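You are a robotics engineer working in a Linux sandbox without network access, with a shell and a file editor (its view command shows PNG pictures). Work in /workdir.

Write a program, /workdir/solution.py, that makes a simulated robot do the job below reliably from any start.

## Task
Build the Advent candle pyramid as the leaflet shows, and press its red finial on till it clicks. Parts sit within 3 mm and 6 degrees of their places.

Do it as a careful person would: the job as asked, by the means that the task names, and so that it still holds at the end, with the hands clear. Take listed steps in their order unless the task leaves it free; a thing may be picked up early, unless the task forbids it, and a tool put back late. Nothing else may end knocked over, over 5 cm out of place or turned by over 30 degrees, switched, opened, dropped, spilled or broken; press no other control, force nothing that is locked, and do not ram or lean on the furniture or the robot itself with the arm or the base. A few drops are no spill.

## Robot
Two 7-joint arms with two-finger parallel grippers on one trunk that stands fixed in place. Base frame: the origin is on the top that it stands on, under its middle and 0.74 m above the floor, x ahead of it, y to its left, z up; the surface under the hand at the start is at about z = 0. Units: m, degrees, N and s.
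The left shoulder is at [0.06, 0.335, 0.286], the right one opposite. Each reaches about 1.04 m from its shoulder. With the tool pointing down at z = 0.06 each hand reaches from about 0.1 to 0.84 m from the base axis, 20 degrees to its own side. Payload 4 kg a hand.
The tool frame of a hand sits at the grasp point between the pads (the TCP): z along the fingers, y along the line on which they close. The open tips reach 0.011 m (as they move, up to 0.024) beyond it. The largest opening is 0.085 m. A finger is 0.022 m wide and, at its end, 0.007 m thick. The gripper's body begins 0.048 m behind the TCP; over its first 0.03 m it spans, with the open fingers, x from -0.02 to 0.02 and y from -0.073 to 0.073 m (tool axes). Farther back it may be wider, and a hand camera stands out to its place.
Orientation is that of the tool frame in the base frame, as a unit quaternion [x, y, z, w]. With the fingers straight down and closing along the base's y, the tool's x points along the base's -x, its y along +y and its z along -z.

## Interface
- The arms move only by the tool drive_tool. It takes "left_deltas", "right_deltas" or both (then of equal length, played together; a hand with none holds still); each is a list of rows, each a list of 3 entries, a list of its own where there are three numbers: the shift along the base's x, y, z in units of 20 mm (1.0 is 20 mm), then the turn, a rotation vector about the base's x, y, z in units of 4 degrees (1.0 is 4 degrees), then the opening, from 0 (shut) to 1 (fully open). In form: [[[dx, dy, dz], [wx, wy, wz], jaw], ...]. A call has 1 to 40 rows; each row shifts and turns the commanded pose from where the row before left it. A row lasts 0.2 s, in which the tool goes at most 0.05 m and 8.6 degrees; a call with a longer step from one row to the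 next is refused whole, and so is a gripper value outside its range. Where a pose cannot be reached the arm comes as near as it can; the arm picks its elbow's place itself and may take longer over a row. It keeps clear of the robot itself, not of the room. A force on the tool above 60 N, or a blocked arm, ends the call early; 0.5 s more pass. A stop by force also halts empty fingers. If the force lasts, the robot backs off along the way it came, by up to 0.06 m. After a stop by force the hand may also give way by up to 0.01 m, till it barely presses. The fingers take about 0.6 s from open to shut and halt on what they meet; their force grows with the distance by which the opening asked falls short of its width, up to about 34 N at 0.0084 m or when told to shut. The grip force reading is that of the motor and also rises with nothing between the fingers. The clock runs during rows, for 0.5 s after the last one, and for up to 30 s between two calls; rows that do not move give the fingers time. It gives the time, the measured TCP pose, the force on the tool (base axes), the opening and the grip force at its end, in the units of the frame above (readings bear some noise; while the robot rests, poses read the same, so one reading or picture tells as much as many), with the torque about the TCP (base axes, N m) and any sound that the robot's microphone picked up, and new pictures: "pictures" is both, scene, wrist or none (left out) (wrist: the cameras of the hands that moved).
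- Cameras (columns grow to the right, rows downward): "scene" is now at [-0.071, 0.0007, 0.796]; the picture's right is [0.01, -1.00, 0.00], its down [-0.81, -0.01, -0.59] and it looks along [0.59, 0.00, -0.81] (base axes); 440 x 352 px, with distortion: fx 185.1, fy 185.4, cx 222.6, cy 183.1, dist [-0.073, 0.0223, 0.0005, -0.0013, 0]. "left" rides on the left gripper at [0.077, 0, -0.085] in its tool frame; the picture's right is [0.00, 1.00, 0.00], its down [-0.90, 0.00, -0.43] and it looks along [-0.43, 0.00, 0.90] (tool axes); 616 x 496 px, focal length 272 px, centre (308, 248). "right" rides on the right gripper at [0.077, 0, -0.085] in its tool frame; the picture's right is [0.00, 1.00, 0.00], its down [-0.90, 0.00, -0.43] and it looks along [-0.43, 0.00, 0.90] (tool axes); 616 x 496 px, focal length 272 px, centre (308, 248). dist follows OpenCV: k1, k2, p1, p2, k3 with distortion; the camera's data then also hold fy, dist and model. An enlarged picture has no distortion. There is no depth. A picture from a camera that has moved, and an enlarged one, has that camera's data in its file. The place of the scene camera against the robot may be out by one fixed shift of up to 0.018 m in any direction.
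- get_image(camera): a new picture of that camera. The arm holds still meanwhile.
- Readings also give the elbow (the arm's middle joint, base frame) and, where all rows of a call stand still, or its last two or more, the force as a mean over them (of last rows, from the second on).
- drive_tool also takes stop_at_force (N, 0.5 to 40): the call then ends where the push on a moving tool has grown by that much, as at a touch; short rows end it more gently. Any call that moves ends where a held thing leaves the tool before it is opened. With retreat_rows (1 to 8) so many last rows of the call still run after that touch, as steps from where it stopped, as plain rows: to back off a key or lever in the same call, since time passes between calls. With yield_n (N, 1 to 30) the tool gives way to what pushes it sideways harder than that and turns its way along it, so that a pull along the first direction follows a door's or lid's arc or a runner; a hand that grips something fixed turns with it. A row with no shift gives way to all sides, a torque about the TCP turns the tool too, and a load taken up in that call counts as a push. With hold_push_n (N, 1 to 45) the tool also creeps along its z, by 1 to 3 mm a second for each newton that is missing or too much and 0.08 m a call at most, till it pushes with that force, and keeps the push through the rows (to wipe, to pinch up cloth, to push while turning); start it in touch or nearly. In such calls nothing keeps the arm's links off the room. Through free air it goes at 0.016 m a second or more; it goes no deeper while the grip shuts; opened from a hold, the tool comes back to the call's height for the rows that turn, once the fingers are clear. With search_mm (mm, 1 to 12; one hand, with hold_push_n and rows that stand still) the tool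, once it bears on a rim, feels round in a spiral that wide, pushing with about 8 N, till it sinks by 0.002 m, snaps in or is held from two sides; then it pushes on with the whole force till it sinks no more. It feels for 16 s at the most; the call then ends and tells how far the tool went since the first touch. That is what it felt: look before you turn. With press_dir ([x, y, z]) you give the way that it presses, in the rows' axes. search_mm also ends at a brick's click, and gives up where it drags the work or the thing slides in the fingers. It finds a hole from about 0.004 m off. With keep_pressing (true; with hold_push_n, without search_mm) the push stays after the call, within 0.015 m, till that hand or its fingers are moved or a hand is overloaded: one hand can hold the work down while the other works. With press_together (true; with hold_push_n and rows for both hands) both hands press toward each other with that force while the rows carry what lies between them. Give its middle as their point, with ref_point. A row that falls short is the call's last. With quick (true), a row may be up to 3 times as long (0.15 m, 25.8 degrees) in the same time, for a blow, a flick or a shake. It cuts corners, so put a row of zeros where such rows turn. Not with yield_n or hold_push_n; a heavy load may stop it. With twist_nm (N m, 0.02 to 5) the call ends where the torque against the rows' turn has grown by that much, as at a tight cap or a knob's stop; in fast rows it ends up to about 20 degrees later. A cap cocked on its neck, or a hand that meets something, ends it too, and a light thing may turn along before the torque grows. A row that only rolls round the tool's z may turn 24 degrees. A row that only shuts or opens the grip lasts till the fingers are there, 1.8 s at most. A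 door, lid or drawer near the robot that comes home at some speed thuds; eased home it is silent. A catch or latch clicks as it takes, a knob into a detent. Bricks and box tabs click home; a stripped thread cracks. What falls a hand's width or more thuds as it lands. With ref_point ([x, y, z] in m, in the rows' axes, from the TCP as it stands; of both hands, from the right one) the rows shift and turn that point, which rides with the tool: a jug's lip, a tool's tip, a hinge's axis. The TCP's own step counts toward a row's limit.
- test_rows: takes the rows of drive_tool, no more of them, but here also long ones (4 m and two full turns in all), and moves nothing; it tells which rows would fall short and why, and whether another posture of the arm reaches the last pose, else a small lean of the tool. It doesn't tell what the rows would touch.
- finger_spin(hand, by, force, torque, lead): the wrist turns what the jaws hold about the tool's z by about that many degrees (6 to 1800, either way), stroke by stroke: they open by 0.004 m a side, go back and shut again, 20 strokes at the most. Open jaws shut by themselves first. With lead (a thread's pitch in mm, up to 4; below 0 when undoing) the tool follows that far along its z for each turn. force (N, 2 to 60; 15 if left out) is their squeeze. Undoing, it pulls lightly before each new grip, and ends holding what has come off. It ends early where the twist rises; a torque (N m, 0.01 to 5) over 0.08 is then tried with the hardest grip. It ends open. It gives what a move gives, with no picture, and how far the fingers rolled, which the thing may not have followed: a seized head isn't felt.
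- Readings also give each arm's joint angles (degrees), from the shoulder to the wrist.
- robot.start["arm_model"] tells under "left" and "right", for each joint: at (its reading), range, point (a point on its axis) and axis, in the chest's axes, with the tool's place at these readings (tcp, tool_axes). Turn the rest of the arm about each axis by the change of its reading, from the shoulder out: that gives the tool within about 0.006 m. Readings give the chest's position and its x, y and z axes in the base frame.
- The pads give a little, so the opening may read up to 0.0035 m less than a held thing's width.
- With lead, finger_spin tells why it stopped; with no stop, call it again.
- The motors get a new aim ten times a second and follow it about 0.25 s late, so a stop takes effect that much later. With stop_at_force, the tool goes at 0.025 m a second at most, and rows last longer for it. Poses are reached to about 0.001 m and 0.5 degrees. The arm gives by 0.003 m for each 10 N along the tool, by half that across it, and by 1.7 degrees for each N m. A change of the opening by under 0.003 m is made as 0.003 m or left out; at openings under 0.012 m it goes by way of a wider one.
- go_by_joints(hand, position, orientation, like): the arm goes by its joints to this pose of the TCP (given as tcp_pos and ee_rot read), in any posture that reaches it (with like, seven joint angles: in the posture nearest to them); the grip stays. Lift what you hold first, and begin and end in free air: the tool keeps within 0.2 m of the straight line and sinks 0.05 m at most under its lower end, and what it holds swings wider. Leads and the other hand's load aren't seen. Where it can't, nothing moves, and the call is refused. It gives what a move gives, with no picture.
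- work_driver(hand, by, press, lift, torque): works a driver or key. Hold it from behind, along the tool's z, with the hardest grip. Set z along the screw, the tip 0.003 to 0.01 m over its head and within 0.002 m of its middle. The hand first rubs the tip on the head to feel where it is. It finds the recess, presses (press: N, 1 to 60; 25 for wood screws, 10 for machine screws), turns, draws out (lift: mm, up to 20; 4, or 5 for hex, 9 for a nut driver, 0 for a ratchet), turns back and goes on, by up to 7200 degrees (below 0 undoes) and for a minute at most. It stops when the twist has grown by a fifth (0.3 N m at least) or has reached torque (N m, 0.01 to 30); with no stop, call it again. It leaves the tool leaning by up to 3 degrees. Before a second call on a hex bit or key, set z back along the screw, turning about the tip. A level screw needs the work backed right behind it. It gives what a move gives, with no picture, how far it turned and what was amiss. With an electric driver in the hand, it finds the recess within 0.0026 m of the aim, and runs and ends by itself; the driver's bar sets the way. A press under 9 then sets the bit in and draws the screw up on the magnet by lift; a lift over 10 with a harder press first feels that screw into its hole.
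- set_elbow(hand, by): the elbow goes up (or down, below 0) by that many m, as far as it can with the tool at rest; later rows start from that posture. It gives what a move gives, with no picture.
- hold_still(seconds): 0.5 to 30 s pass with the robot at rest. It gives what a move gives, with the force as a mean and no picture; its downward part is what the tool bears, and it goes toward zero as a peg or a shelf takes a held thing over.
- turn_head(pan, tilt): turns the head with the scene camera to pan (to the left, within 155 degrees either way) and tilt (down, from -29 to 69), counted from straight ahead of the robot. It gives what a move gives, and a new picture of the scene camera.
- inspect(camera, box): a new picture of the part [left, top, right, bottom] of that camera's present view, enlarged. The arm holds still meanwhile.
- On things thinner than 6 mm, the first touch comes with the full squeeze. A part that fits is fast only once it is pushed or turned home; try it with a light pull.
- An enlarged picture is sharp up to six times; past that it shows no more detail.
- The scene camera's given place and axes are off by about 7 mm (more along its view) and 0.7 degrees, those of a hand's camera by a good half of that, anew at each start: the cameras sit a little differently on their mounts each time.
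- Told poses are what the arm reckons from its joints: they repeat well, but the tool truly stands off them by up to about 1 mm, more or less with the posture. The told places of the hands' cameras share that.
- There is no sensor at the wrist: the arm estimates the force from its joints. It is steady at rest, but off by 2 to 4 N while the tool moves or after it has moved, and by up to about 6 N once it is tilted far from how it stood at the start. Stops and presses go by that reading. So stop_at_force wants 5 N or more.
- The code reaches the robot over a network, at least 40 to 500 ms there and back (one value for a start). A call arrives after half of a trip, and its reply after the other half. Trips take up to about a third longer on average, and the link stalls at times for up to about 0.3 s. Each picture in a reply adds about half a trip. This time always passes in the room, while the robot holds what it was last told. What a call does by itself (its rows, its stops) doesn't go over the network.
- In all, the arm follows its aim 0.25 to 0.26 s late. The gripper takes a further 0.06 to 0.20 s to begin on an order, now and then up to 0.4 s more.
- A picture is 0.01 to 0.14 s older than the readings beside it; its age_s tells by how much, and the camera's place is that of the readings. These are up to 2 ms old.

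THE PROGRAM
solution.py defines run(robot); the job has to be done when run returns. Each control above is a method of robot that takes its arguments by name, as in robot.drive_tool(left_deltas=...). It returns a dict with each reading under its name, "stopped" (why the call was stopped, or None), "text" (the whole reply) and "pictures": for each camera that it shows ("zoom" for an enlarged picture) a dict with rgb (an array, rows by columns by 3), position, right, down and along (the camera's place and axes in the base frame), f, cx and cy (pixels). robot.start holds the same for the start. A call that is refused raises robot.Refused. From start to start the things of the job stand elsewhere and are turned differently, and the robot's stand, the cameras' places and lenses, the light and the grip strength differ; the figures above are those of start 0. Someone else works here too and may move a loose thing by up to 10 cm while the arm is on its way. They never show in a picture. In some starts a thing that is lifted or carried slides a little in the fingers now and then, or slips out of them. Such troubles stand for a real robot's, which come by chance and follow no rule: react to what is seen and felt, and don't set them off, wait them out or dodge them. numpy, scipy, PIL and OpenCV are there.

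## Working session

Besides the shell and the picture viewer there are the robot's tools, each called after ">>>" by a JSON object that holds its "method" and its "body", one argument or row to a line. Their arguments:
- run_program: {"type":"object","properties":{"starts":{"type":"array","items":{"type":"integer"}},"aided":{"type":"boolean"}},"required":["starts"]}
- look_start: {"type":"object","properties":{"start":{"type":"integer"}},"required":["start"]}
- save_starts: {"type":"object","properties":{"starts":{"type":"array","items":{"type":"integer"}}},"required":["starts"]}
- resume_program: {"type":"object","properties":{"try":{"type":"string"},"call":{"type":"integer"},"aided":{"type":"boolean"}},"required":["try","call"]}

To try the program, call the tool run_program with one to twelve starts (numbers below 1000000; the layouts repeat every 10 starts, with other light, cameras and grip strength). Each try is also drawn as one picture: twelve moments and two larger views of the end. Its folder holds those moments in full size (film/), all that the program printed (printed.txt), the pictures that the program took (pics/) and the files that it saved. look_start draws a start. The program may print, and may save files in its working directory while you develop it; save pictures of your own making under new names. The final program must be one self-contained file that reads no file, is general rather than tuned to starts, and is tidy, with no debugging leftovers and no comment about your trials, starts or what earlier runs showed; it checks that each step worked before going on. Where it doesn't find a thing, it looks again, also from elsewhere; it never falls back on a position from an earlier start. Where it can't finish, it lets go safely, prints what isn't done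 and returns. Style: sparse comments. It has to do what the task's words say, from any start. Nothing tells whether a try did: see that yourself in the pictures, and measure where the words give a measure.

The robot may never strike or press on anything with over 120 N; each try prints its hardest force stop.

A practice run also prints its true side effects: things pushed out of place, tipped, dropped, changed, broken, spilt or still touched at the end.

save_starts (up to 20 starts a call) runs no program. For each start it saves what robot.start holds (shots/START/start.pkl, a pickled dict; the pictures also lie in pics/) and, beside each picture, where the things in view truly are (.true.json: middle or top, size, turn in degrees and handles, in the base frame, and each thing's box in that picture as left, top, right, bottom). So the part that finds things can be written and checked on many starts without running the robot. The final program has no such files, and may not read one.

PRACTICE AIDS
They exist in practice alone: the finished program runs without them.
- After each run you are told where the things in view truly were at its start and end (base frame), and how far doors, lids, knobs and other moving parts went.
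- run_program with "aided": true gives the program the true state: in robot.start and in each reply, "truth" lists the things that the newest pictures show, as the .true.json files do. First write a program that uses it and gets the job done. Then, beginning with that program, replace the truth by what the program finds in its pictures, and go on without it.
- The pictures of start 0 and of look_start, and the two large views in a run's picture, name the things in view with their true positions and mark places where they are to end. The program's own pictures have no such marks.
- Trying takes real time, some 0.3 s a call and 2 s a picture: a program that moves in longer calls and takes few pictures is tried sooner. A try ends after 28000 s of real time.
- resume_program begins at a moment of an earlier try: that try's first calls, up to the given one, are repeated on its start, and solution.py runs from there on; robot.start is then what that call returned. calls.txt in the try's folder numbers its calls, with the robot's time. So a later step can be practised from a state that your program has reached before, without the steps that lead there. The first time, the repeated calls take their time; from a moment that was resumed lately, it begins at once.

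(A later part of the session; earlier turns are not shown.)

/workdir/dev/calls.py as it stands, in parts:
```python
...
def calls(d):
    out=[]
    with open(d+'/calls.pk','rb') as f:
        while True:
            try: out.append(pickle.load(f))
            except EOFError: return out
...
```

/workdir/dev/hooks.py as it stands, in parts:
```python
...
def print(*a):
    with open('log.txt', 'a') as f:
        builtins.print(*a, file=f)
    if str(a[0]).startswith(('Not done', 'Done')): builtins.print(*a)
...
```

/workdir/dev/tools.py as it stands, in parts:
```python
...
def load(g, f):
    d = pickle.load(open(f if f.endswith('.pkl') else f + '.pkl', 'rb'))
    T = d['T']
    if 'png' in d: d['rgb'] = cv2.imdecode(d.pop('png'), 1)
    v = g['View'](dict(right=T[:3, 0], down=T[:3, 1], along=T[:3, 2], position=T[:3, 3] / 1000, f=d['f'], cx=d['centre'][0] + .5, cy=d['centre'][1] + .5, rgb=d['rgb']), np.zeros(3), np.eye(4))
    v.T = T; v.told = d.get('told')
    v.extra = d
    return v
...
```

```bash
cd /workdir; python3 dev/story.py 032 '6[12][0-389]' 500 | grep -v "^$" | awk '/start61[23]/{skip=1} /start61[89]|start62/{skip=0} !skip'; echo; grep -n "DROP fan" -A 40 runs/032_start615/log.txt | cut -c1-220 | head -70
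```

```text
== 032_start618
DROP singer G [470 -47 118] S ex[493 1.93 56] t0.5 low25 0.45 @sin255 ex[492 2.35 55] t0.4 low25 0.50 grips40 closed(0,18) i OK
DROP candle G [467 47 134] S ex[468 45 51] t179 low14 0.60 @can413 ex[468 46 51] t179 low14 0.56 grips40 closed(0,13) i OK
DROP cross D [495 -29 220] S ex[495 -29 144] t0.1 low149 0.39 @cro620 ex[495 -29 145] t0.1 low150 0.38 grips8 closed(0,45) !the cross lay on the pyramid, and may have upset it
i i i stock20 @sha689 OK
== 032_start619
!the singer slipped out of the fingers
S ex[541 -149 8.62] t93 low-1.0 0.33 @sin259 ex[541 -149 8.09] t93 low-1.5 0.33 grips62 closed(0,20) !the singer slipped out of the fingers
S ex[496 -182 7.49] t92 low-1.9 0.29 @sin300 ex[496 -182 8.7] t93 low-0.9 0.31 grips0 drag ex[496 -174 7.72] t93 low-1.8 0.31 grips0 drag ex[497 -156 8.67] t92 low-0.7 0.34 grips28 closed(0,20) offer0.65 closed(47,18) i OK
DROP pillar L [354 -231 154] S ex[354 -231 81] t0.3 low4.7 0.39 @pil525 ex[354 -231 81] t0.1 low5.2 0.31 grips40 closed(0,15) i OK
DROP shaft L [444 -232 146] S ex[275 -92 5.33] t85 low-6.4 0.15 ex[275 -92 8.03] t87 low-1.2 0.16 ex[276 -93 7.93] t88 low-1.1 0.16 ex[276 -119 4.14] t84 low-9.8 0.15 X0.03 X0.06 S X0.04 X0.04 X0.04 X0.04 X0.04 X0.03 S X0.09 X0.10 X0.10 X0.10 S X0.08 X0.08 X0.08 X0.04 S ex[444 -232 90] t0.4 low4.1 0.49 @sha813 ex[444 -232 90] t0.5 low3.8 0.47 grips40 closed(0,7.1) i OK
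DROP cross L [533 278 68] S ex[532 279 40] t179 low34 0.49 @sha889 OK
DROP fan L [401 355 75] S ex[401 355 29] t0.3 low15 0.45
A singer has been knocked out of its seat.
X0.14 S X0.02 X0.06 X0.01 S X0.11 ex[495 4.3 55] t0.5 low25 0.23 @sin1020 UN-cro closed(0,45) i i i UN-sha closed(0,7.1) i UN-pil closed(0,15) i UN-pil closed(0,15) i UN-pil closed(0,15) i UN-pil closed(0,15) i ex[495 4.33 55] t0.1 low25 0.42 grips32 closed(0,18) i OK
SLID
SLID
DROP finial L [590 354 67] S ex[589 354 17] t175 low3.5 0.57 @fan1388 OK
== 032_start620
DROP holder L [542 -231 64] S ex[542 -231 24] t0.4 low3.9 0.43 @hol72 ex[542 -231 24] t0.1 low4.3 0.48 grips38 closed(0,20) i OK
DROP turntable L [450 -332 74] S ex[450 -333 31] t0.1 low4.6 0.61 @tur195 ex[449 -333 31] t0.1 low4.5 0.64 grips33 closed(0,18) i OK
DROP singer L [596 -284 83] S ex[595 -285 40] t0.0 low9.5 0.60 @sin258 ex[595 -285 40] t0.2 low9.8 0.52 grips38 closed(0,17) i OK
DROP candle L [405 210 83] S ex[405 209 31] t179 low-6.1 0.71 @can422 ex[405 209 41] t0.2 low4.3 0.66 grips40 closed(0,14) i OK
DROP fan D [544 -33 234] S ex[543 -33 176] t0.2 low163 0.42 @fan700 ex[543 -33 176] t0.3 low162 0.42 grips38 closed(0,16) !the fan lay on the pyramid, and may have upset it
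i
A shaft has been knocked out of its seat.
A singer has been knocked out of its seat.
ex[544 -33 125] t0.1 low39 0.15 X0.11 S X0.04 X0.01 ex[534 -3.44 56] t0.3 low25 0.21 @sin798 UN-cro closed(0,44) i i i UN-pil closed(0,15) i UN-pil closed(0,15) i UN-pil closed(0,15) i UN-pil closed(0,15) i ex[534 -3.37 55] t0.2 low25 0.35 grips0 ex[544 -33 125] t0.0 low39 0.34 grips38 closed(0,7.2) i ex[534 -3.49 55] t0.2 low25 0.58 grips30 closed(0,18) i OK
== 032_start621
DROP pillar D [563 -119 149] S ex[563 -119 85] t0.0 low8.5 0.36 @pil452 ex[562 -119 84] t0.0 low8.4 0.44 grips38 closed(0,15) i OK
DROP fan G [555 -50 259] S ex[556 -51 176] t0.3 low162 0.40 @fan565 ex[556 -51 176] t0.5 low162 0.40 grips38 closed(0,16) !the fan lay on the pyramid, and may have upset it
i
A shaft has been knocked out of its seat.
[613 drive_tool] left hand out of reach, approached as far as the arm can: row 1 [614 drive_tool] left hand out of reach, approached as far as the arm can: row 1 !the left hand did not get to [619 -101 170]
[616 drive_tool] left hand out of reach, approached as far as the arm can: row 2 @sha649 UN-cro closed(0,44) i i i ex[556 -51 125] t0.1 low39 0.34 grips38 closed(0,7.2) i OK
DROP finial D [557 -52 238] S ex[556 -51 193] t178 low179 0.75 @fan778 OK
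== 032_start622
DROP shaft H [551 -14 283] S ex[612 105 16] t101 low-0.1 0.45 @sha473 ex[612 104 16] t101 low-0.5 0.48 grips103 closed(20,13) offer0.43 closed(41,7.1) i OK
DROP cross G [549 -15 232] S ex[550 -13 144] t0.2 low149 0.45 @cro552 ex[550 -13 154] t179 low148 0.42 grips0 UN-sha !the right hand has no way to the shaft
@cro568 ex[550 -13 144] t0.3 low149 0.40 grips6 closed(0,44) !the cross lay on the pyramid, and may have upset it
i i i stock20 @sha638 OK
!the left hand did not get to [604 -110 258]
[685 drive_tool] left hand out of reach, approached as far as the arm can: row 1 i
A shaft has been knocked out of its seat.
ex[551 -14 125] t0.2 low39 0.15 S X0.09 X0.09 X0.06 X0.10 X0.10 X0.07 S X0.09 X0.06 X0.08 X0.08 S X0.08 X0.09 S X0.09 X0.09 X0.03 X0.09 X0.05 X0.06 S X0.06 X0.07 X0.06 X0.07 X0.07 S X0.11 X0.08 S X0.09 X0.08 X0.09 X0.07 X0.07 X0.07 S X0.09 X0.10 X0.05 X0.05
Not done, as the fallen shaft is nowhere to be seen. Still to be set: shaft, cross, fan, finial
== 032_start623
!the left camera's views of the base do not agree
stock20 @hol65 closed(0,20) i OK
DROP singer H [502 -22 142] S ex[499 -52 40] t92 low30 0.33 @sin238 ex[499 -52 40] t92 low30 0.32 grips0 UN-sin closed(0,18) i ex[499 -52 40] t92 low30 0.30 grips0 drag ex[492 -54 40] t92 low30 0.33 grips0 drag X0.03 S X0.10 X0.03 S X0.03 X0.07 S X0.06 X0.05 X0.02 X0.05 S X0.04 X0.04 X0.03 X0.04 X0.04 S X0.01 X0.00 S S X0.07 X0.05 X0.05 X0.04 S ex[308 -255 9.04] t93 low-0.5 0.29 grips13 t- t- t- t- t- t- t- t- t- t- t- t- t- drag [464 drive_tool] right hand out of reach, approached as far as the
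DROP candle H [570 9.8 168] S ex[571 10 52] t179 low14 0.46 @can745 ex[571 10 51] t180 low13 0.61 grips40 closed(0,14) i OK
DROP pillar H [450 -53 291] S ex[375 -75 19] t79 low-0.5 0.55 @pil875 ex[375 -75 19] t79 low-0.3 0.45 grips123 closed(0,15) offer0.26 closed(40,15) SLID i OK

275:DROP fan G row 1 [524.2 -51.7 249.5]
276-   [567 drive_tool] the held thing left the tool
277-Trouble: the fan slipped out of the fingers
278-base left [ 442.59 -120.81   20.  ] yaw -46.4 score 0.05
279-base left [482.59 -13.31  20.  ] yaw -66.4 score 0.06
280-base left [538.09 -99.31  20.  ] yaw -26.4 score 0.13
281-Trouble: the base is not to be seen
282-base left [ 462.59 -119.31   20.  ] yaw -0.4 score 0.09
283-base left [559.09  -7.31  20.  ] yaw -38.4 score 0.06
284-base left [552.59 -90.31  20.  ] yaw 15.6 score 0.12
285-Trouble: the base is not to be seen
286-base left [ 440.09 -134.81   20.  ] yaw -54.4 score 0.07
287-base left [447.09 -12.31  20.  ] yaw -8.4 score 0.05
288-base left [558.09 -85.81  20.  ] yaw 7.6 score 0.12
289-Trouble: the base is not to be seen
290-base left [ 448.59 -122.31   20.  ] yaw -6.4 score 0.07
291-base left [482.59 -14.81  20.  ] yaw -62.4 score 0.06
292-base left [538.09 -70.81  20.  ] yaw -8.4 score 0.14
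293-Trouble: the base is not to be seen
294-base left [ 464.09 -119.81   20.  ] yaw -0.4 score 0.10
295-base left [482.59 -13.31  20.  ] yaw -66.4 score 0.06
296-base left [ 545.09 -101.81   20.  ] yaw -0.4 score 0.12
297-Trouble: the base is not to be seen
298-base left [ 462.59 -119.81   20.  ] yaw -0.4 score 0.09
299-base left [559.09  -8.81  20.  ] yaw -40.4 score 0.07
300-base left [552.59 -93.31  20.  ] yaw 15.6 score 0.12
301-Trouble: the base is not to be seen
302-base left [ 454.59 -123.81   20.  ] yaw 15.6 score 0.06
303-base left [475.09 -11.81  20.  ] yaw -46.4 score 0.05
304-base left [559.59 -84.31  20.  ] yaw -80.4 score 0.13
305-Trouble: the base is not to be seen
306-base left [ 446.09 -133.81   20.  ] yaw -50.4 score 0.06
307-base left [558.09  21.69  20.  ] yaw -20.4 score 0.08
308-base left [553.59 -90.31  20.  ] yaw 15.6 score 0.12
309-Trouble: the base is not to be seen
310-base left [ 443.09 -139.31   20.  ] yaw -18.4 score 0.07
311-base left [484.09 -13.31  20.  ] yaw -66.4 score 0.07
312-base left [547.59 -94.31  20.  ] yaw -8.4 score 0.11
313-Trouble: the base is not to be seen
314-base left [ 445.59 -122.31   20.  ] yaw -36.4 score 0.06
315-base left [538.09  39.19  20.  ] yaw 1.6 score 0.11
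```

```bash
cd /workdir; grep -n "did not get to" -B 14 -A 3 runs/032_start622/log.txt | cut -c1-230; echo ------; grep -n "did not get to" -B 10 -A 3 runs/032_start621/log.txt | cut -c1-230; echo -----; head -14 runs/032_start623/log.txt | cut -c1-200; ls runs/032_start617 | grep -v pkl
```

```text
316- grip [-0.09  0.26 22.6 ] moved [0.   0.03 0.  ] [-0.03  0.   -0.07] score 0.70 share 0.67 gap 44.9 | slid [1.  0.  0.5] [0. 0. 0.] 0.71 vs 0.70 share 0
317- insert gate 59.5 [ 0.11  0.06 62.1 ] -> [ 0.31  0.56 26.4 ] [-0.6 -0.1  0.4] False
318- insert gate 22.7 [ 0.31  0.56 26.4 ] -> [-0.19  0.16 13.8 ] [-0.7  0.8  0. ] False
319- insert gate 11 [-0.09 -0.03 13.81] -> [ 0.18 -0.18  0.21] [-0.2  0.   4.2] False
320- measure cross [551.26 -16.   140.01] moved [0.6  0.23 0.01] yaw -7.2 score 0.69 share 0.81
321- check cross off [-0.85 -3.57 -0.01] error -0.2 orbit 0
322-fan call 670
323- chose z 15 play 13 drawback 0 room 30.0
324- measure fan [409.24 349.45  16.12] moved [1.87 0.91 0.12] yaw 17.7 score 0.86 share 0.59
325- chose z 15 play 13 drawback 0 room 30.0
326- closed yaw 183 lean 0 gap 18.0 [-0.6  0.4  0.9] off [-0.52 -0.03 -0.47]
327- chose z 15 play 13 drawback 0 room 13.9
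328-   [683 drive_tool] left hand out of reach, approached as far as the arm can: row 23 (row 23: joint 4 at its end (1 is at the shoulder); short by 0.024 m and 3.0 degrees)
329-   [684 drive_tool] left hand out of reach, approached as far as the arm can: row 1 (row 1: joint 4 at its end (1 is at the shoulder); short by 0.022 m and 3.0 degrees)
330:Trouble: the left hand did not get to [ 604. -110.  258.]
331-   [685 drive_tool] left hand out of reach, approached as far as the arm can: row 1 (row 1: joint 4 at its end (1 is at the shoulder); short by 0.004 m and 0.0 degrees)
332-base right [552.11 -12.43  20.  ] yaw -7.3 score 0.38
333- chose z 15 play 13 drawback 0 room 30.0
------
291- measure shaft [556.93 -51.49  50.98] moved [0.67 0.17 0.01] yaw 6.6 score 0.24 share 0.45
292-A shaft has been knocked out of its seat.
293- measure pillar [ 564.02 -118.83   20.01] moved [0.17 0.5  0.01] yaw 6.3 score 0.56 share 0.52
294- measure pillar [488.53 -58.97  20.01] moved [0.54 0.57 0.01] yaw 51.3 score 0.50 share 0.58
295- measure pillar [624.34 -44.52  20.  ] moved [ 0.95 -0.32 -0.  ] yaw -38.7 score 0.33 share 0.39
296- measure pillar [549.73  15.67  20.01] moved [0.56 0.37 0.01] yaw 51.3 score 0.47 share 0.61
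297- measure candle [607.2   10.88  23.93] moved [ 0.8  -0.41 -0.02] yaw 6.3 score 0.74 share 0.88
298- measure candle [494.58  -2.19  23.93] moved [ 0.87  0.58 -0.01] yaw 6.3 score 0.75 share 0.85
299-   [613 drive_tool] left hand out of reach, approached as far as the arm can: row 11 (row 11: joint 4 at its end (1 is at the shoulder); short by 0.016 m and 0.0 degrees)
300-   [614 drive_tool] left hand out of reach, approached as far as the arm can: row 1 (row 1: joint 4 at its end (1 is at the shoulder); short by 0.007 m and 0.0 degrees)
301:Trouble: the left hand did not get to [ 619. -101.  170.]
302-   [616 drive_tool] left hand out of reach, approached as far as the arm can: row 2 (row 2: joint 4 at its end (1 is at the shoulder); short by 0.011 m and 0.0 degrees)
303-base left [555.98 -51.7   20.  ] yaw 6.3 score 0.49
304- measure cross [556.51 -51.45 139.92] moved [-0.96 -0.19  0.01] yaw 5.8 score 0.78 share 0.75
-----
plan /workdir/runs/032_start623 623 {6: 'H', 11: 'H', 14: 'H'} 20
base left [518.5 -45.5  20. ] yaw 2.0 score 0.63
cal left 3 [ -0.     2.55  -7.57  -0.07  -0.02  -0.01 521.27 -51.38   2.74] 0.079
Trouble: the left camera's views of the base do not agree
base left [518.77 -45.88  20.  ] yaw 2.7 score 0.67
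cal left 26 [  1.27   3.59  -8.16   0.14   0.4   -0.47 518.98 -49.51   3.49] 0.156
base right [516.48 -52.01  20.  ] yaw 3.5 score 0.84
cal right 59 [ -0.76  -0.95  -1.53   0.02  -0.23  -0.16 518.73 -49.75   3.27] 0.158
tray [ 487.49 -321.48   16.  ] yaw -3.6 score 0.59 (149.5, 109.5)
tray [467.66 301.55  16.  ] yaw 1.5 score 0.76 (154, 134.5)
found 20 fan 0.81 can 0.73 hol 0.70 can 0.69 can 0.69 hol 0.68 tur 0.66 can 0.66 sin 0.64 hol 0.64 hol 0.63 sin 0.63 cro 0.61 sin 0.60 pil 0.58 fin 0.57 pil 0.55 pil 0.54 pil 0.52 sha 0.43 | false pil
holder call 65
 chose z 5 play 13 drawback 0 room 15.8
 measure holder [ 557.18 -248.24   15.97] moved [-0.3  -0.76 -0.03] yaw 0.0 score 0.75 share 0.71
calls.pk
calls.txt
film
film.png
log.txt
pics
printed.txt
solution.py
```

```bash
cd /workdir; grep -n "DROP finial" -A 45 runs/032_start612/log.txt | cut -c1-230
```

```text
326:DROP finial D row 0 [551.1 -17.4 239. ]
327-   [675 drive_tool] the held thing left the tool
328-Trouble: the finial slipped out of the fingers
329-base left [548.75 -14.72  20.  ] yaw 11.9 score 0.24
330- seek [551.3  -17.32] 6s 544,-18,198:0.22 555,-9,199:0.22 527,-33,149:0.19 529,12,147:0.16 610,-83,28:0.15 601,-35,165:0.15 473,-75,1:0.14 593,-34,171:0.14
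331- examine finial [550.56 -15.17 205.59] tilt 5.8 axis [ 0.05 -0.09  0.99] low 190.7 [0.2  1.   0.05 1.   0.44 1.   0.22 1.   0.21 1.   0.2  1.  ]
332-fan call 690
333- measure fan [550.03 -14.58 162.89] moved [1.62 1.04 0.19] yaw 29.7 score 0.73 share 0.49
334- check fan off [ 0.78 -0.22  0.01] error 0.2 orbit 0
335-finial call 692
336- examine finial [550.41 -14.59 192.73] tilt 179.5 axis [-0.    0.01 -1.  ] low 178.4 [0.26 1.   0.78 1.   0.32 1.   0.25 1.   0.21 1.   0.2  1.  ]
337- clear grips 40
338- chose z 2 play 13 drawback 0 room 13.1
339- closed yaw 180 lean 1 gap 16.7 [-0.7 -1.4 -0.8] off [ 0.17 -0.33  0.08]
340- chose z 2 play 13 drawback 0 room 13.1
341- seat yaw 180 [552.53 -14.68 190.21] moved [ 2.5 -0.1  0. ] score 0.25 share 0.16
342-Trouble: the seat of the finial is not where it was
343-base right [551.75 -14.36  20.  ] yaw -6.1 score 0.47
344- chose z 2 play 13 drawback 0 room 30.0
345-Trouble: the left hand did not get to [595. 339.  92.]
346-base right [551.59 -14.18  20.  ] yaw -6.2 score 0.48
347- lay down [345.   -90.    25.65] lean 40
348-   [722 drive_tool] stopped in row 19 (left hand): the held thing left the tool; the commanded pose is now the measured one
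349-Trouble: the finial slipped out of the fingers
350-base left [550.07 -13.92  20.  ] yaw -6.1 score 0.48
351- seek [380.   -30.51] 7s 348,11,29:0.25 345,-11,27:0.21 340,0,25:0.20 345,-11,26:0.20 473,-131,0:0.19 338,-18,24:0.19 490,-62,17:0.16 472,-123,18:0.14
352- examine finial [340.75  11.43  23.76] tilt 89.2 axis [-0.09  1.    0.01] low 15.3 [0.04 1.   0.03 1.  ]
353- examine finial [324.57   2.51  22.08] tilt 45.9 axis [ 0.34 -0.63  0.7 ] low 7.8 [0.04 1.   0.06 1.   0.05 1.   0.03 1.   0.07 1.   0.06 1.  ]
354- examine finial [316.58  -4.49  22.86] tilt 30.5 axis [ 0.41 -0.3   0.86] low 7.6 [0.05 1.   0.05 1.   0.05 1.   0.05 1.   0.03 1.   0.08 1.  ]
355- examine finial [ 473.41 -125.45   -7.41] tilt 156.2 axis [-0.04  0.4  -0.92] low -20.9 [0.06 1.   0.1  1.   0.07 1.   0.08 1.   0.08 1.   0.08 1.  ]
356- seek [380.   -30.51] 18s 375,-24,85:0.61 367,-34,83:0.28 500,45,70:0.21 323,-20,53:0.20 385,-34,26:0.17 311,-51,22:0.17 473,-119,8:0.17 312,-11,19:0.17
357- examine finial [375.6  -25.09  86.72] tilt 58.5 axis [0.7  0.49 0.52] low 74.0 [0.5  1.   0.28 1.   0.07 1.   0.06 1.   0.06 1.   0.07 1.  ]
358-fan call 769
359- measure fan [553.79 -17.81 162.69] moved [ 3.09 -3.15 -0.01] yaw 28.7 score 0.01 share 0.13
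360- measure fan [548.66 -16.48 162.71] moved [-2.04 -1.82  0.  ] yaw 2.8 score 0.02 share 0.14
361- measure fan [546.56 -15.62 162.71] moved [-4.14 -0.95  0.  ] yaw 10.8 score 0.05 share 0.14
362-Trouble: the fan has not stayed in its seat
363-base right [551.52 -14.22  20.  ] yaw -5.9 score 0.57
364-fan call 779
365- examine fan [529.29 -42.93  53.6 ] tilt 11.1 axis [0.06 0.18 0.98] low 28.5 [0.   1.   0.   1.   0.01 1.   0.01 1.   0.01 1.   0.01 1.  ]
366- seek [550.7  -14.67] 15s 
367- seek [550.7  -14.67] 389s 360,-46,84:0.09 494,131,74:0.08 482,125,81:0.08 636,173,109:0.07 653,177,75:0.07 653,-132,74:0.06 653,-150,77:0.05 637,-110,107:0.05
368- examine fan [355.92 -38.36  84.65] tilt 98.2 axis [ 0.06  0.99 -0.14] low 5.3 [0.04 1.   0.04 1.   0.04 1.   0.03 1.   0.03 1.   0.01 1.  ]
369- seek (540, 0) 17s 
370- seek (540, 330) 12s 
371- seek (540, -330) 16s 
```

```bash
cd /workdir; grep -h "^cal " runs/0{24,25,26,27,28,30,31,32}_start*/log.txt | awk '{print $2,$3,$NF}' | sort -k2 -n | head -20; ls runs/032_start623/pics | head -40; python3 - <<'E'
import pickle
f=open('/workdir/runs/032_start612/calls.pk','rb')
while 1:
    try: n,name,kw,r=pickle.load(f)
    except EOFError: break
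    if r.get('heard') and n>660: print(n,name,r['heard'], r.get('left_tcp_pos'), r.get('left_contact_force'))
    if 672<n<712 and name=='drive_tool': print('  ',n,len(kw.get('left_deltas',[])),r['left_tcp_pos'],r['left_contact_force'],r['left_finger_gap'])
E
```

```text
right 1 0.0
left 3 0.079
right 14 0.152
left 16 0.151
right 18 0.113
right 20 0.17
left 24 0.13
left 26 0.156
left 26 0.168
right 28 0.097
left 29 0.158
left 30 0.167
right 30 0.199
left 31 0.138
left 33 0.139
left 33 0.193
right 33 0.123
right 35 0.218
left 36 0.143
left 36 0.164
000_left.json
000_left.png
000_right.json
000_right.png
000_scene.json
000_scene.png
004_left.json
004_left.png
006_zoom.json
006_zoom.png
009_zoom.json
009_zoom.png
011_zoom.json
011_zoom.png
014_zoom.json
014_zoom.png
016_zoom.json
016_zoom.png
019_zoom.json
019_zoom.png
021_zoom.json
021_zoom.png
026_left.json
026_left.png
029_zoom.json
029_zoom.png
031_zoom.json
031_zoom.png
034_zoom.json
034_zoom.png
036_zoom.json
036_zoom.png
038_zoom.json
038_zoom.png
041_zoom.json
041_zoom.png
043_zoom.json
043_zoom.png
047_right.json
047_right.png
   673 1 [0.5519, -0.0143, 0.2314] [-0.2, -0.5, -1.7] 0.0167
   674 1 [0.5495, -0.0166, 0.2286] [-0.1, -0.8, -1.6] 0.0167
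675 drive_tool snap [0.5511, -0.0174, 0.239] [-0.7, -2.4, 12.8]
   675 7 [0.5511, -0.0174, 0.239] [-0.7, -2.4, 12.8] 0.0043
   676 3 [0.5519, -0.0174, 0.2435] [-0.5, -1.3, 0.2] 0.0159
   677 6 [0.549, -0.0165, 0.2891] [1.2, -0.5, -2.3] 0.0159
   678 4 [0.499, -0.0002, 0.3188] [-0.8, -1.4, -0.9] 0.0853
   680 18 [0.4498, 0.3995, 0.3002] [-0.2, -1.0, 0.1] 0.0853
   681 0 [0.4499, 0.3992, 0.3003] [0.0, -0.9, 0.0] 0.0853
   683 0 [0.4499, 0.3991, 0.3003] [-0.1, -1.0, 0.1] 0.0853
   685 0 [0.4499, 0.3992, 0.3003] [-0.1, -1.0, 0.1] 0.0853
   687 0 [0.4499, 0.3991, 0.3003] [0.0, -1.0, 0.0] 0.0853
   689 0 [0.4499, 0.3992, 0.3003] [-0.2, -1.1, 0.0] 0.0853
   691 0 [0.4499, 0.3991, 0.3003] [-0.1, -1.0, 0.1] 0.0853
   693 0 [0.4499, 0.3992, 0.3003] [-0.1, -1.0, 0.1] 0.0853
   695 0 [0.45, 0.3991, 0.3003] [-0.1, -0.9, 0.1] 0.0853
   697 0 [0.4499, 0.3991, 0.3003] [-0.2, -1.0, 0.0] 0.0853
   699 0 [0.45, 0.399, 0.3003] [0.0, -0.9, 0.0] 0.0853
   700 19 [0.5517, -0.015, 0.2683] [-1.8, 0.3, -0.1] 0.0297
   701 3 [0.5497, -0.0142, 0.2284] [-0.3, 0.2, -1.9] 0.0297
   702 1 [0.5534, -0.0122, 0.2316] [-1.3, 0.6, -1.5] 0.0297
   703 1 [0.5502, -0.0152, 0.2287] [-0.8, 1.0, 0.2] 0.0297
   704 4 [0.5496, -0.0152, 0.2171] [-0.2, -1.6, -0.8] 0.0297
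   705 3 [0.5506, -0.0152, 0.2172] [-0.7, -1.4, -0.8] 0.0167
   706 5 [0.5502, -0.0156, 0.2471] [-0.8, -2.2, -1.9] 0.0167
   707 2 [0.5501, -0.0146, 0.2665] [-1.7, -1.6, -5.3] 0.0167
   709 5 [0.55, -0.0146, 0.3071] [-0.7, -1.9, -2.5] 0.0167
   710 19 [0.4485, 0.399, 0.2995] [-0.2, 0.3, -0.9] 0.0167
   711 0 [0.4488, 0.3998, 0.2993] [-0.9, -0.4, -2.4] 0.0167
```

```bash
cd /workdir; grep "^cal " runs/0{24,25,26,27,28,30,31,32}_start*/log.txt | awk '$3<31' | cut -c1-170; python3 - <<'E'
from PIL import Image
import glob
fs=sorted(glob.glob('/workdir/runs/032_start623/pics/0[0-2]*zoom.png'))[:6]
ims=[Image.open(f) for f in fs]; w,h=ims[0].size
M=Image.new('RGB',(3*w,2*h))
for i,m in enumerate(ims): M.paste(m,((i%3)*w,(i//3)*h))
M.save('/workdir/v/m.png'); print(M.size)
E
```

```text
runs/024_start103/log.txt:cal left 30 [  0.63   2.59   1.98   0.22   0.21  -0.49 518.21 -49.43   3.82] 0.167
runs/024_start105/log.txt:cal left 26 [  2.32  -3.79   9.92  -0.02   0.03  -0.01 525.5  -52.47 -18.93] 0.168
runs/024_start107/log.txt:cal right 18 [  0.36   1.9   -5.47   0.02  -0.17  -0.37 496.45 -17.27   9.44] 0.113
runs/026_start8/log.txt:cal right 14 [ -4.03   0.22   7.74   0.02  -0.07  -0.14 494.76 -28.06 -25.14] 0.152
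runs/026_start8/log.txt:cal right 20 [ -3.57   0.62   7.88   0.13  -0.2   -0.01 494.84 -28.12 -25.31] 0.17
runs/027_start302/log.txt:cal left 24 [  2.59  -3.62  11.32  -0.22  -0.05  -0.14 550.42 -14.85  -7.19] 0.13
runs/027_start302/log.txt:cal right 30 [  1.97  -1.69   0.46   0.25  -0.06   0.18 550.2  -15.19  -7.21] 0.199
runs/030_start504/log.txt:cal left 29 [  0.    -1.09  10.85   0.17  -0.07   0.18 505.95 -35.14 -14.54] 0.158
runs/031_start600/log.txt:cal left 16 [  1.35  -2.18  12.13  -0.53  -0.28   0.4  543.76 -32.86 -14.22] 0.151
runs/031_start608/log.txt:cal right 1 [  0.     0.     0.    -0.     0.     0.   499.31 -27.92 -25.72] 0.0
runs/031_start608/log.txt:cal right 28 [ -4.09   1.96  -8.37  -0.51  -0.1    0.25 495.84 -27.95 -25.12] 0.097
runs/032_start623/log.txt:cal left 3 [ -0.     2.55  -7.57  -0.07  -0.02  -0.01 521.27 -51.38   2.74] 0.079
runs/032_start623/log.txt:cal left 26 [  1.27   3.59  -8.16   0.14   0.4   -0.47 518.98 -49.51   3.49] 0.156
(1848, 992)
```

View /workdir/v/m.png

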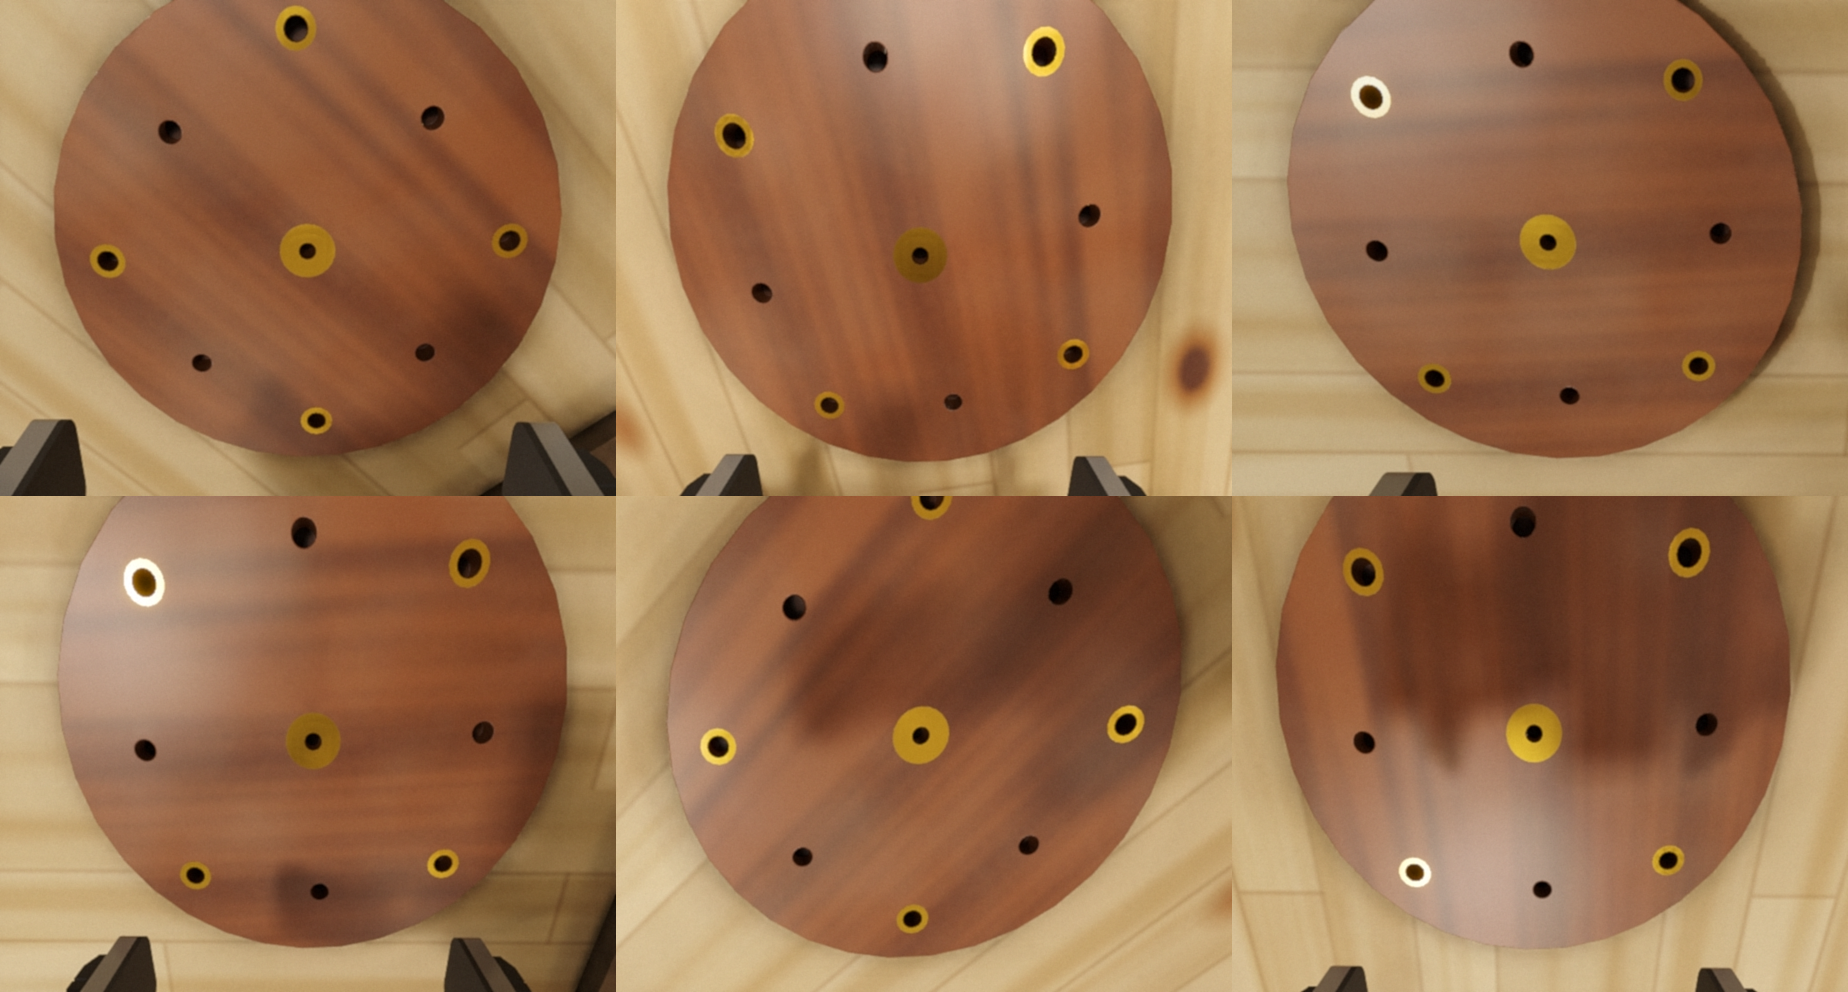

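```bash
cd /workdir; cat dev/tools.py | head -50; cat runs/032_start623/pics/006_zoom.json; head -12 runs/032_start623/calls.txt
```

```text
import pickle, sys, cv2, numpy as np
np.set_printoptions(precision=2, suppress=True, linewidth=200)
def loadmod(*files):
    g = {}
    exec(''.join(open('/workdir/' + f).read() for f in files), g)
    return g
def load(g, f):
    d = pickle.load(open(f if f.endswith('.pkl') else f + '.pkl', 'rb'))
    T = d['T']
    if 'png' in d: d['rgb'] = cv2.imdecode(d.pop('png'), 1)
    v = g['View'](dict(right=T[:3, 0], down=T[:3, 1], along=T[:3, 2], position=T[:3, 3] / 1000, f=d['f'], cx=d['centre'][0] + .5, cy=d['centre'][1] + .5, rgb=d['rgb']), np.zeros(3), np.eye(4))
    v.T = T; v.told = d.get('told')
    v.extra = d
    return v
def rectify(v, axis, z0, z1, w, k, t=None):
    a = np.array([axis[0], axis[1], 0.])
    n = a - v.eye; n[2] = 0; n /= np.linalg.norm(n)
    if t is None: t = np.array([n[1], -n[0], 0])
    s = np.arange(-w * k, w * k) / k; z = np.arange(z1 * k, z0 * k, -1) / k
    X = a + s[None, :, None] * t + z[:, None, None] * np.array([0, 0, 1.])
    im = cv2.remap(v.rgb, v.project(X).astype('f4'), None, cv2.INTER_CUBIC)[..., ::-1]
    im = np.clip(255 * (np.maximum(im, 0) / 255.) ** 0.75, 0, 255).astype('u1').copy()
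    for zi in range(z0, z1):
        if zi % (5 if k > 5 else 10) == 0:
            y = int((z1 - zi) * k); cv2.line(im, (0, y), (20 if zi % 10 == 0 else 10, y), (255, 255, 0), 1)
            if zi % 10 == 0: cv2.putText(im, str(zi), (22, y + 4), 0, 0.4, (255, 255, 0), 1)
    for si in range(-w, w + 1):
        if si % (5 if k > 5 else 10) == 0:
            x = int((si + w) * k); cv2.line(im, (x, 0), (x, 24 if si == 0 else 10), (255, 255, 0), 1); cv2.line(im, (x, im.shape[0] - (24 if si == 0 else 10)), (x, im.shape[0]), (255, 255, 0), 1)
    return im
def cat(ims):
    H = max(i.shape[0] for i in ims)
    return np.hstack([np.pad(i, ((0, H - i.shape[0]), (0, 4), (0, 0))) for i in ims])
def vcat(ims):
    W = max(i.shape[1] for i in ims)
    return np.vstack([np.pad(i, ((0, 4), (0, W - i.shape[1]), (0, 0))) for i in ims])
def draw(g, v, items, k=1, hidden=None, label=None):
    im = cv2.resize(v.rgb.astype('u1')[..., ::-1], None, fx=k, fy=k, interpolation=cv2.INTER_CUBIC).copy()
    for shape, T in items:
        _, uv, _ = g['outline'](v, shape, T, hidden=hidden)
        for p in (uv + .5) * k - .5:
            cv2.circle(im, tuple(np.round(np.clip(p, -1e4, 1e4) * 16).astype(int).tolist()), 12, (0, 255, 0), -1, cv2.LINE_AA, 4)
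    if label: cv2.putText(im, label, (4, 16), 0, 0.5, (255, 255, 0), 1)
    return im
{"position": [0.5726, 0.0089, 0.2543], "right": [0.7057, -0.7085, -0.0004], "down": [-0.6386, -0.6363, 0.4326], "along": [-0.3067, -0.3051, -0.9016], "f": 640.6, "cx": 305.6, "cy": 333.8, "age_s": 0.026}1 4.0 s drive_tool
2 9.9 s drive_tool
3 10.0 s get_image
4 13.6 s drive_tool
5 13.6 s inspect
6 15.7 s drive_tool
7 15.7 s inspect
8 19.0 s drive_tool
9 19.0 s inspect
10 20.7 s drive_tool
11 20.7 s inspect
12 23.2 s drive_tool
```

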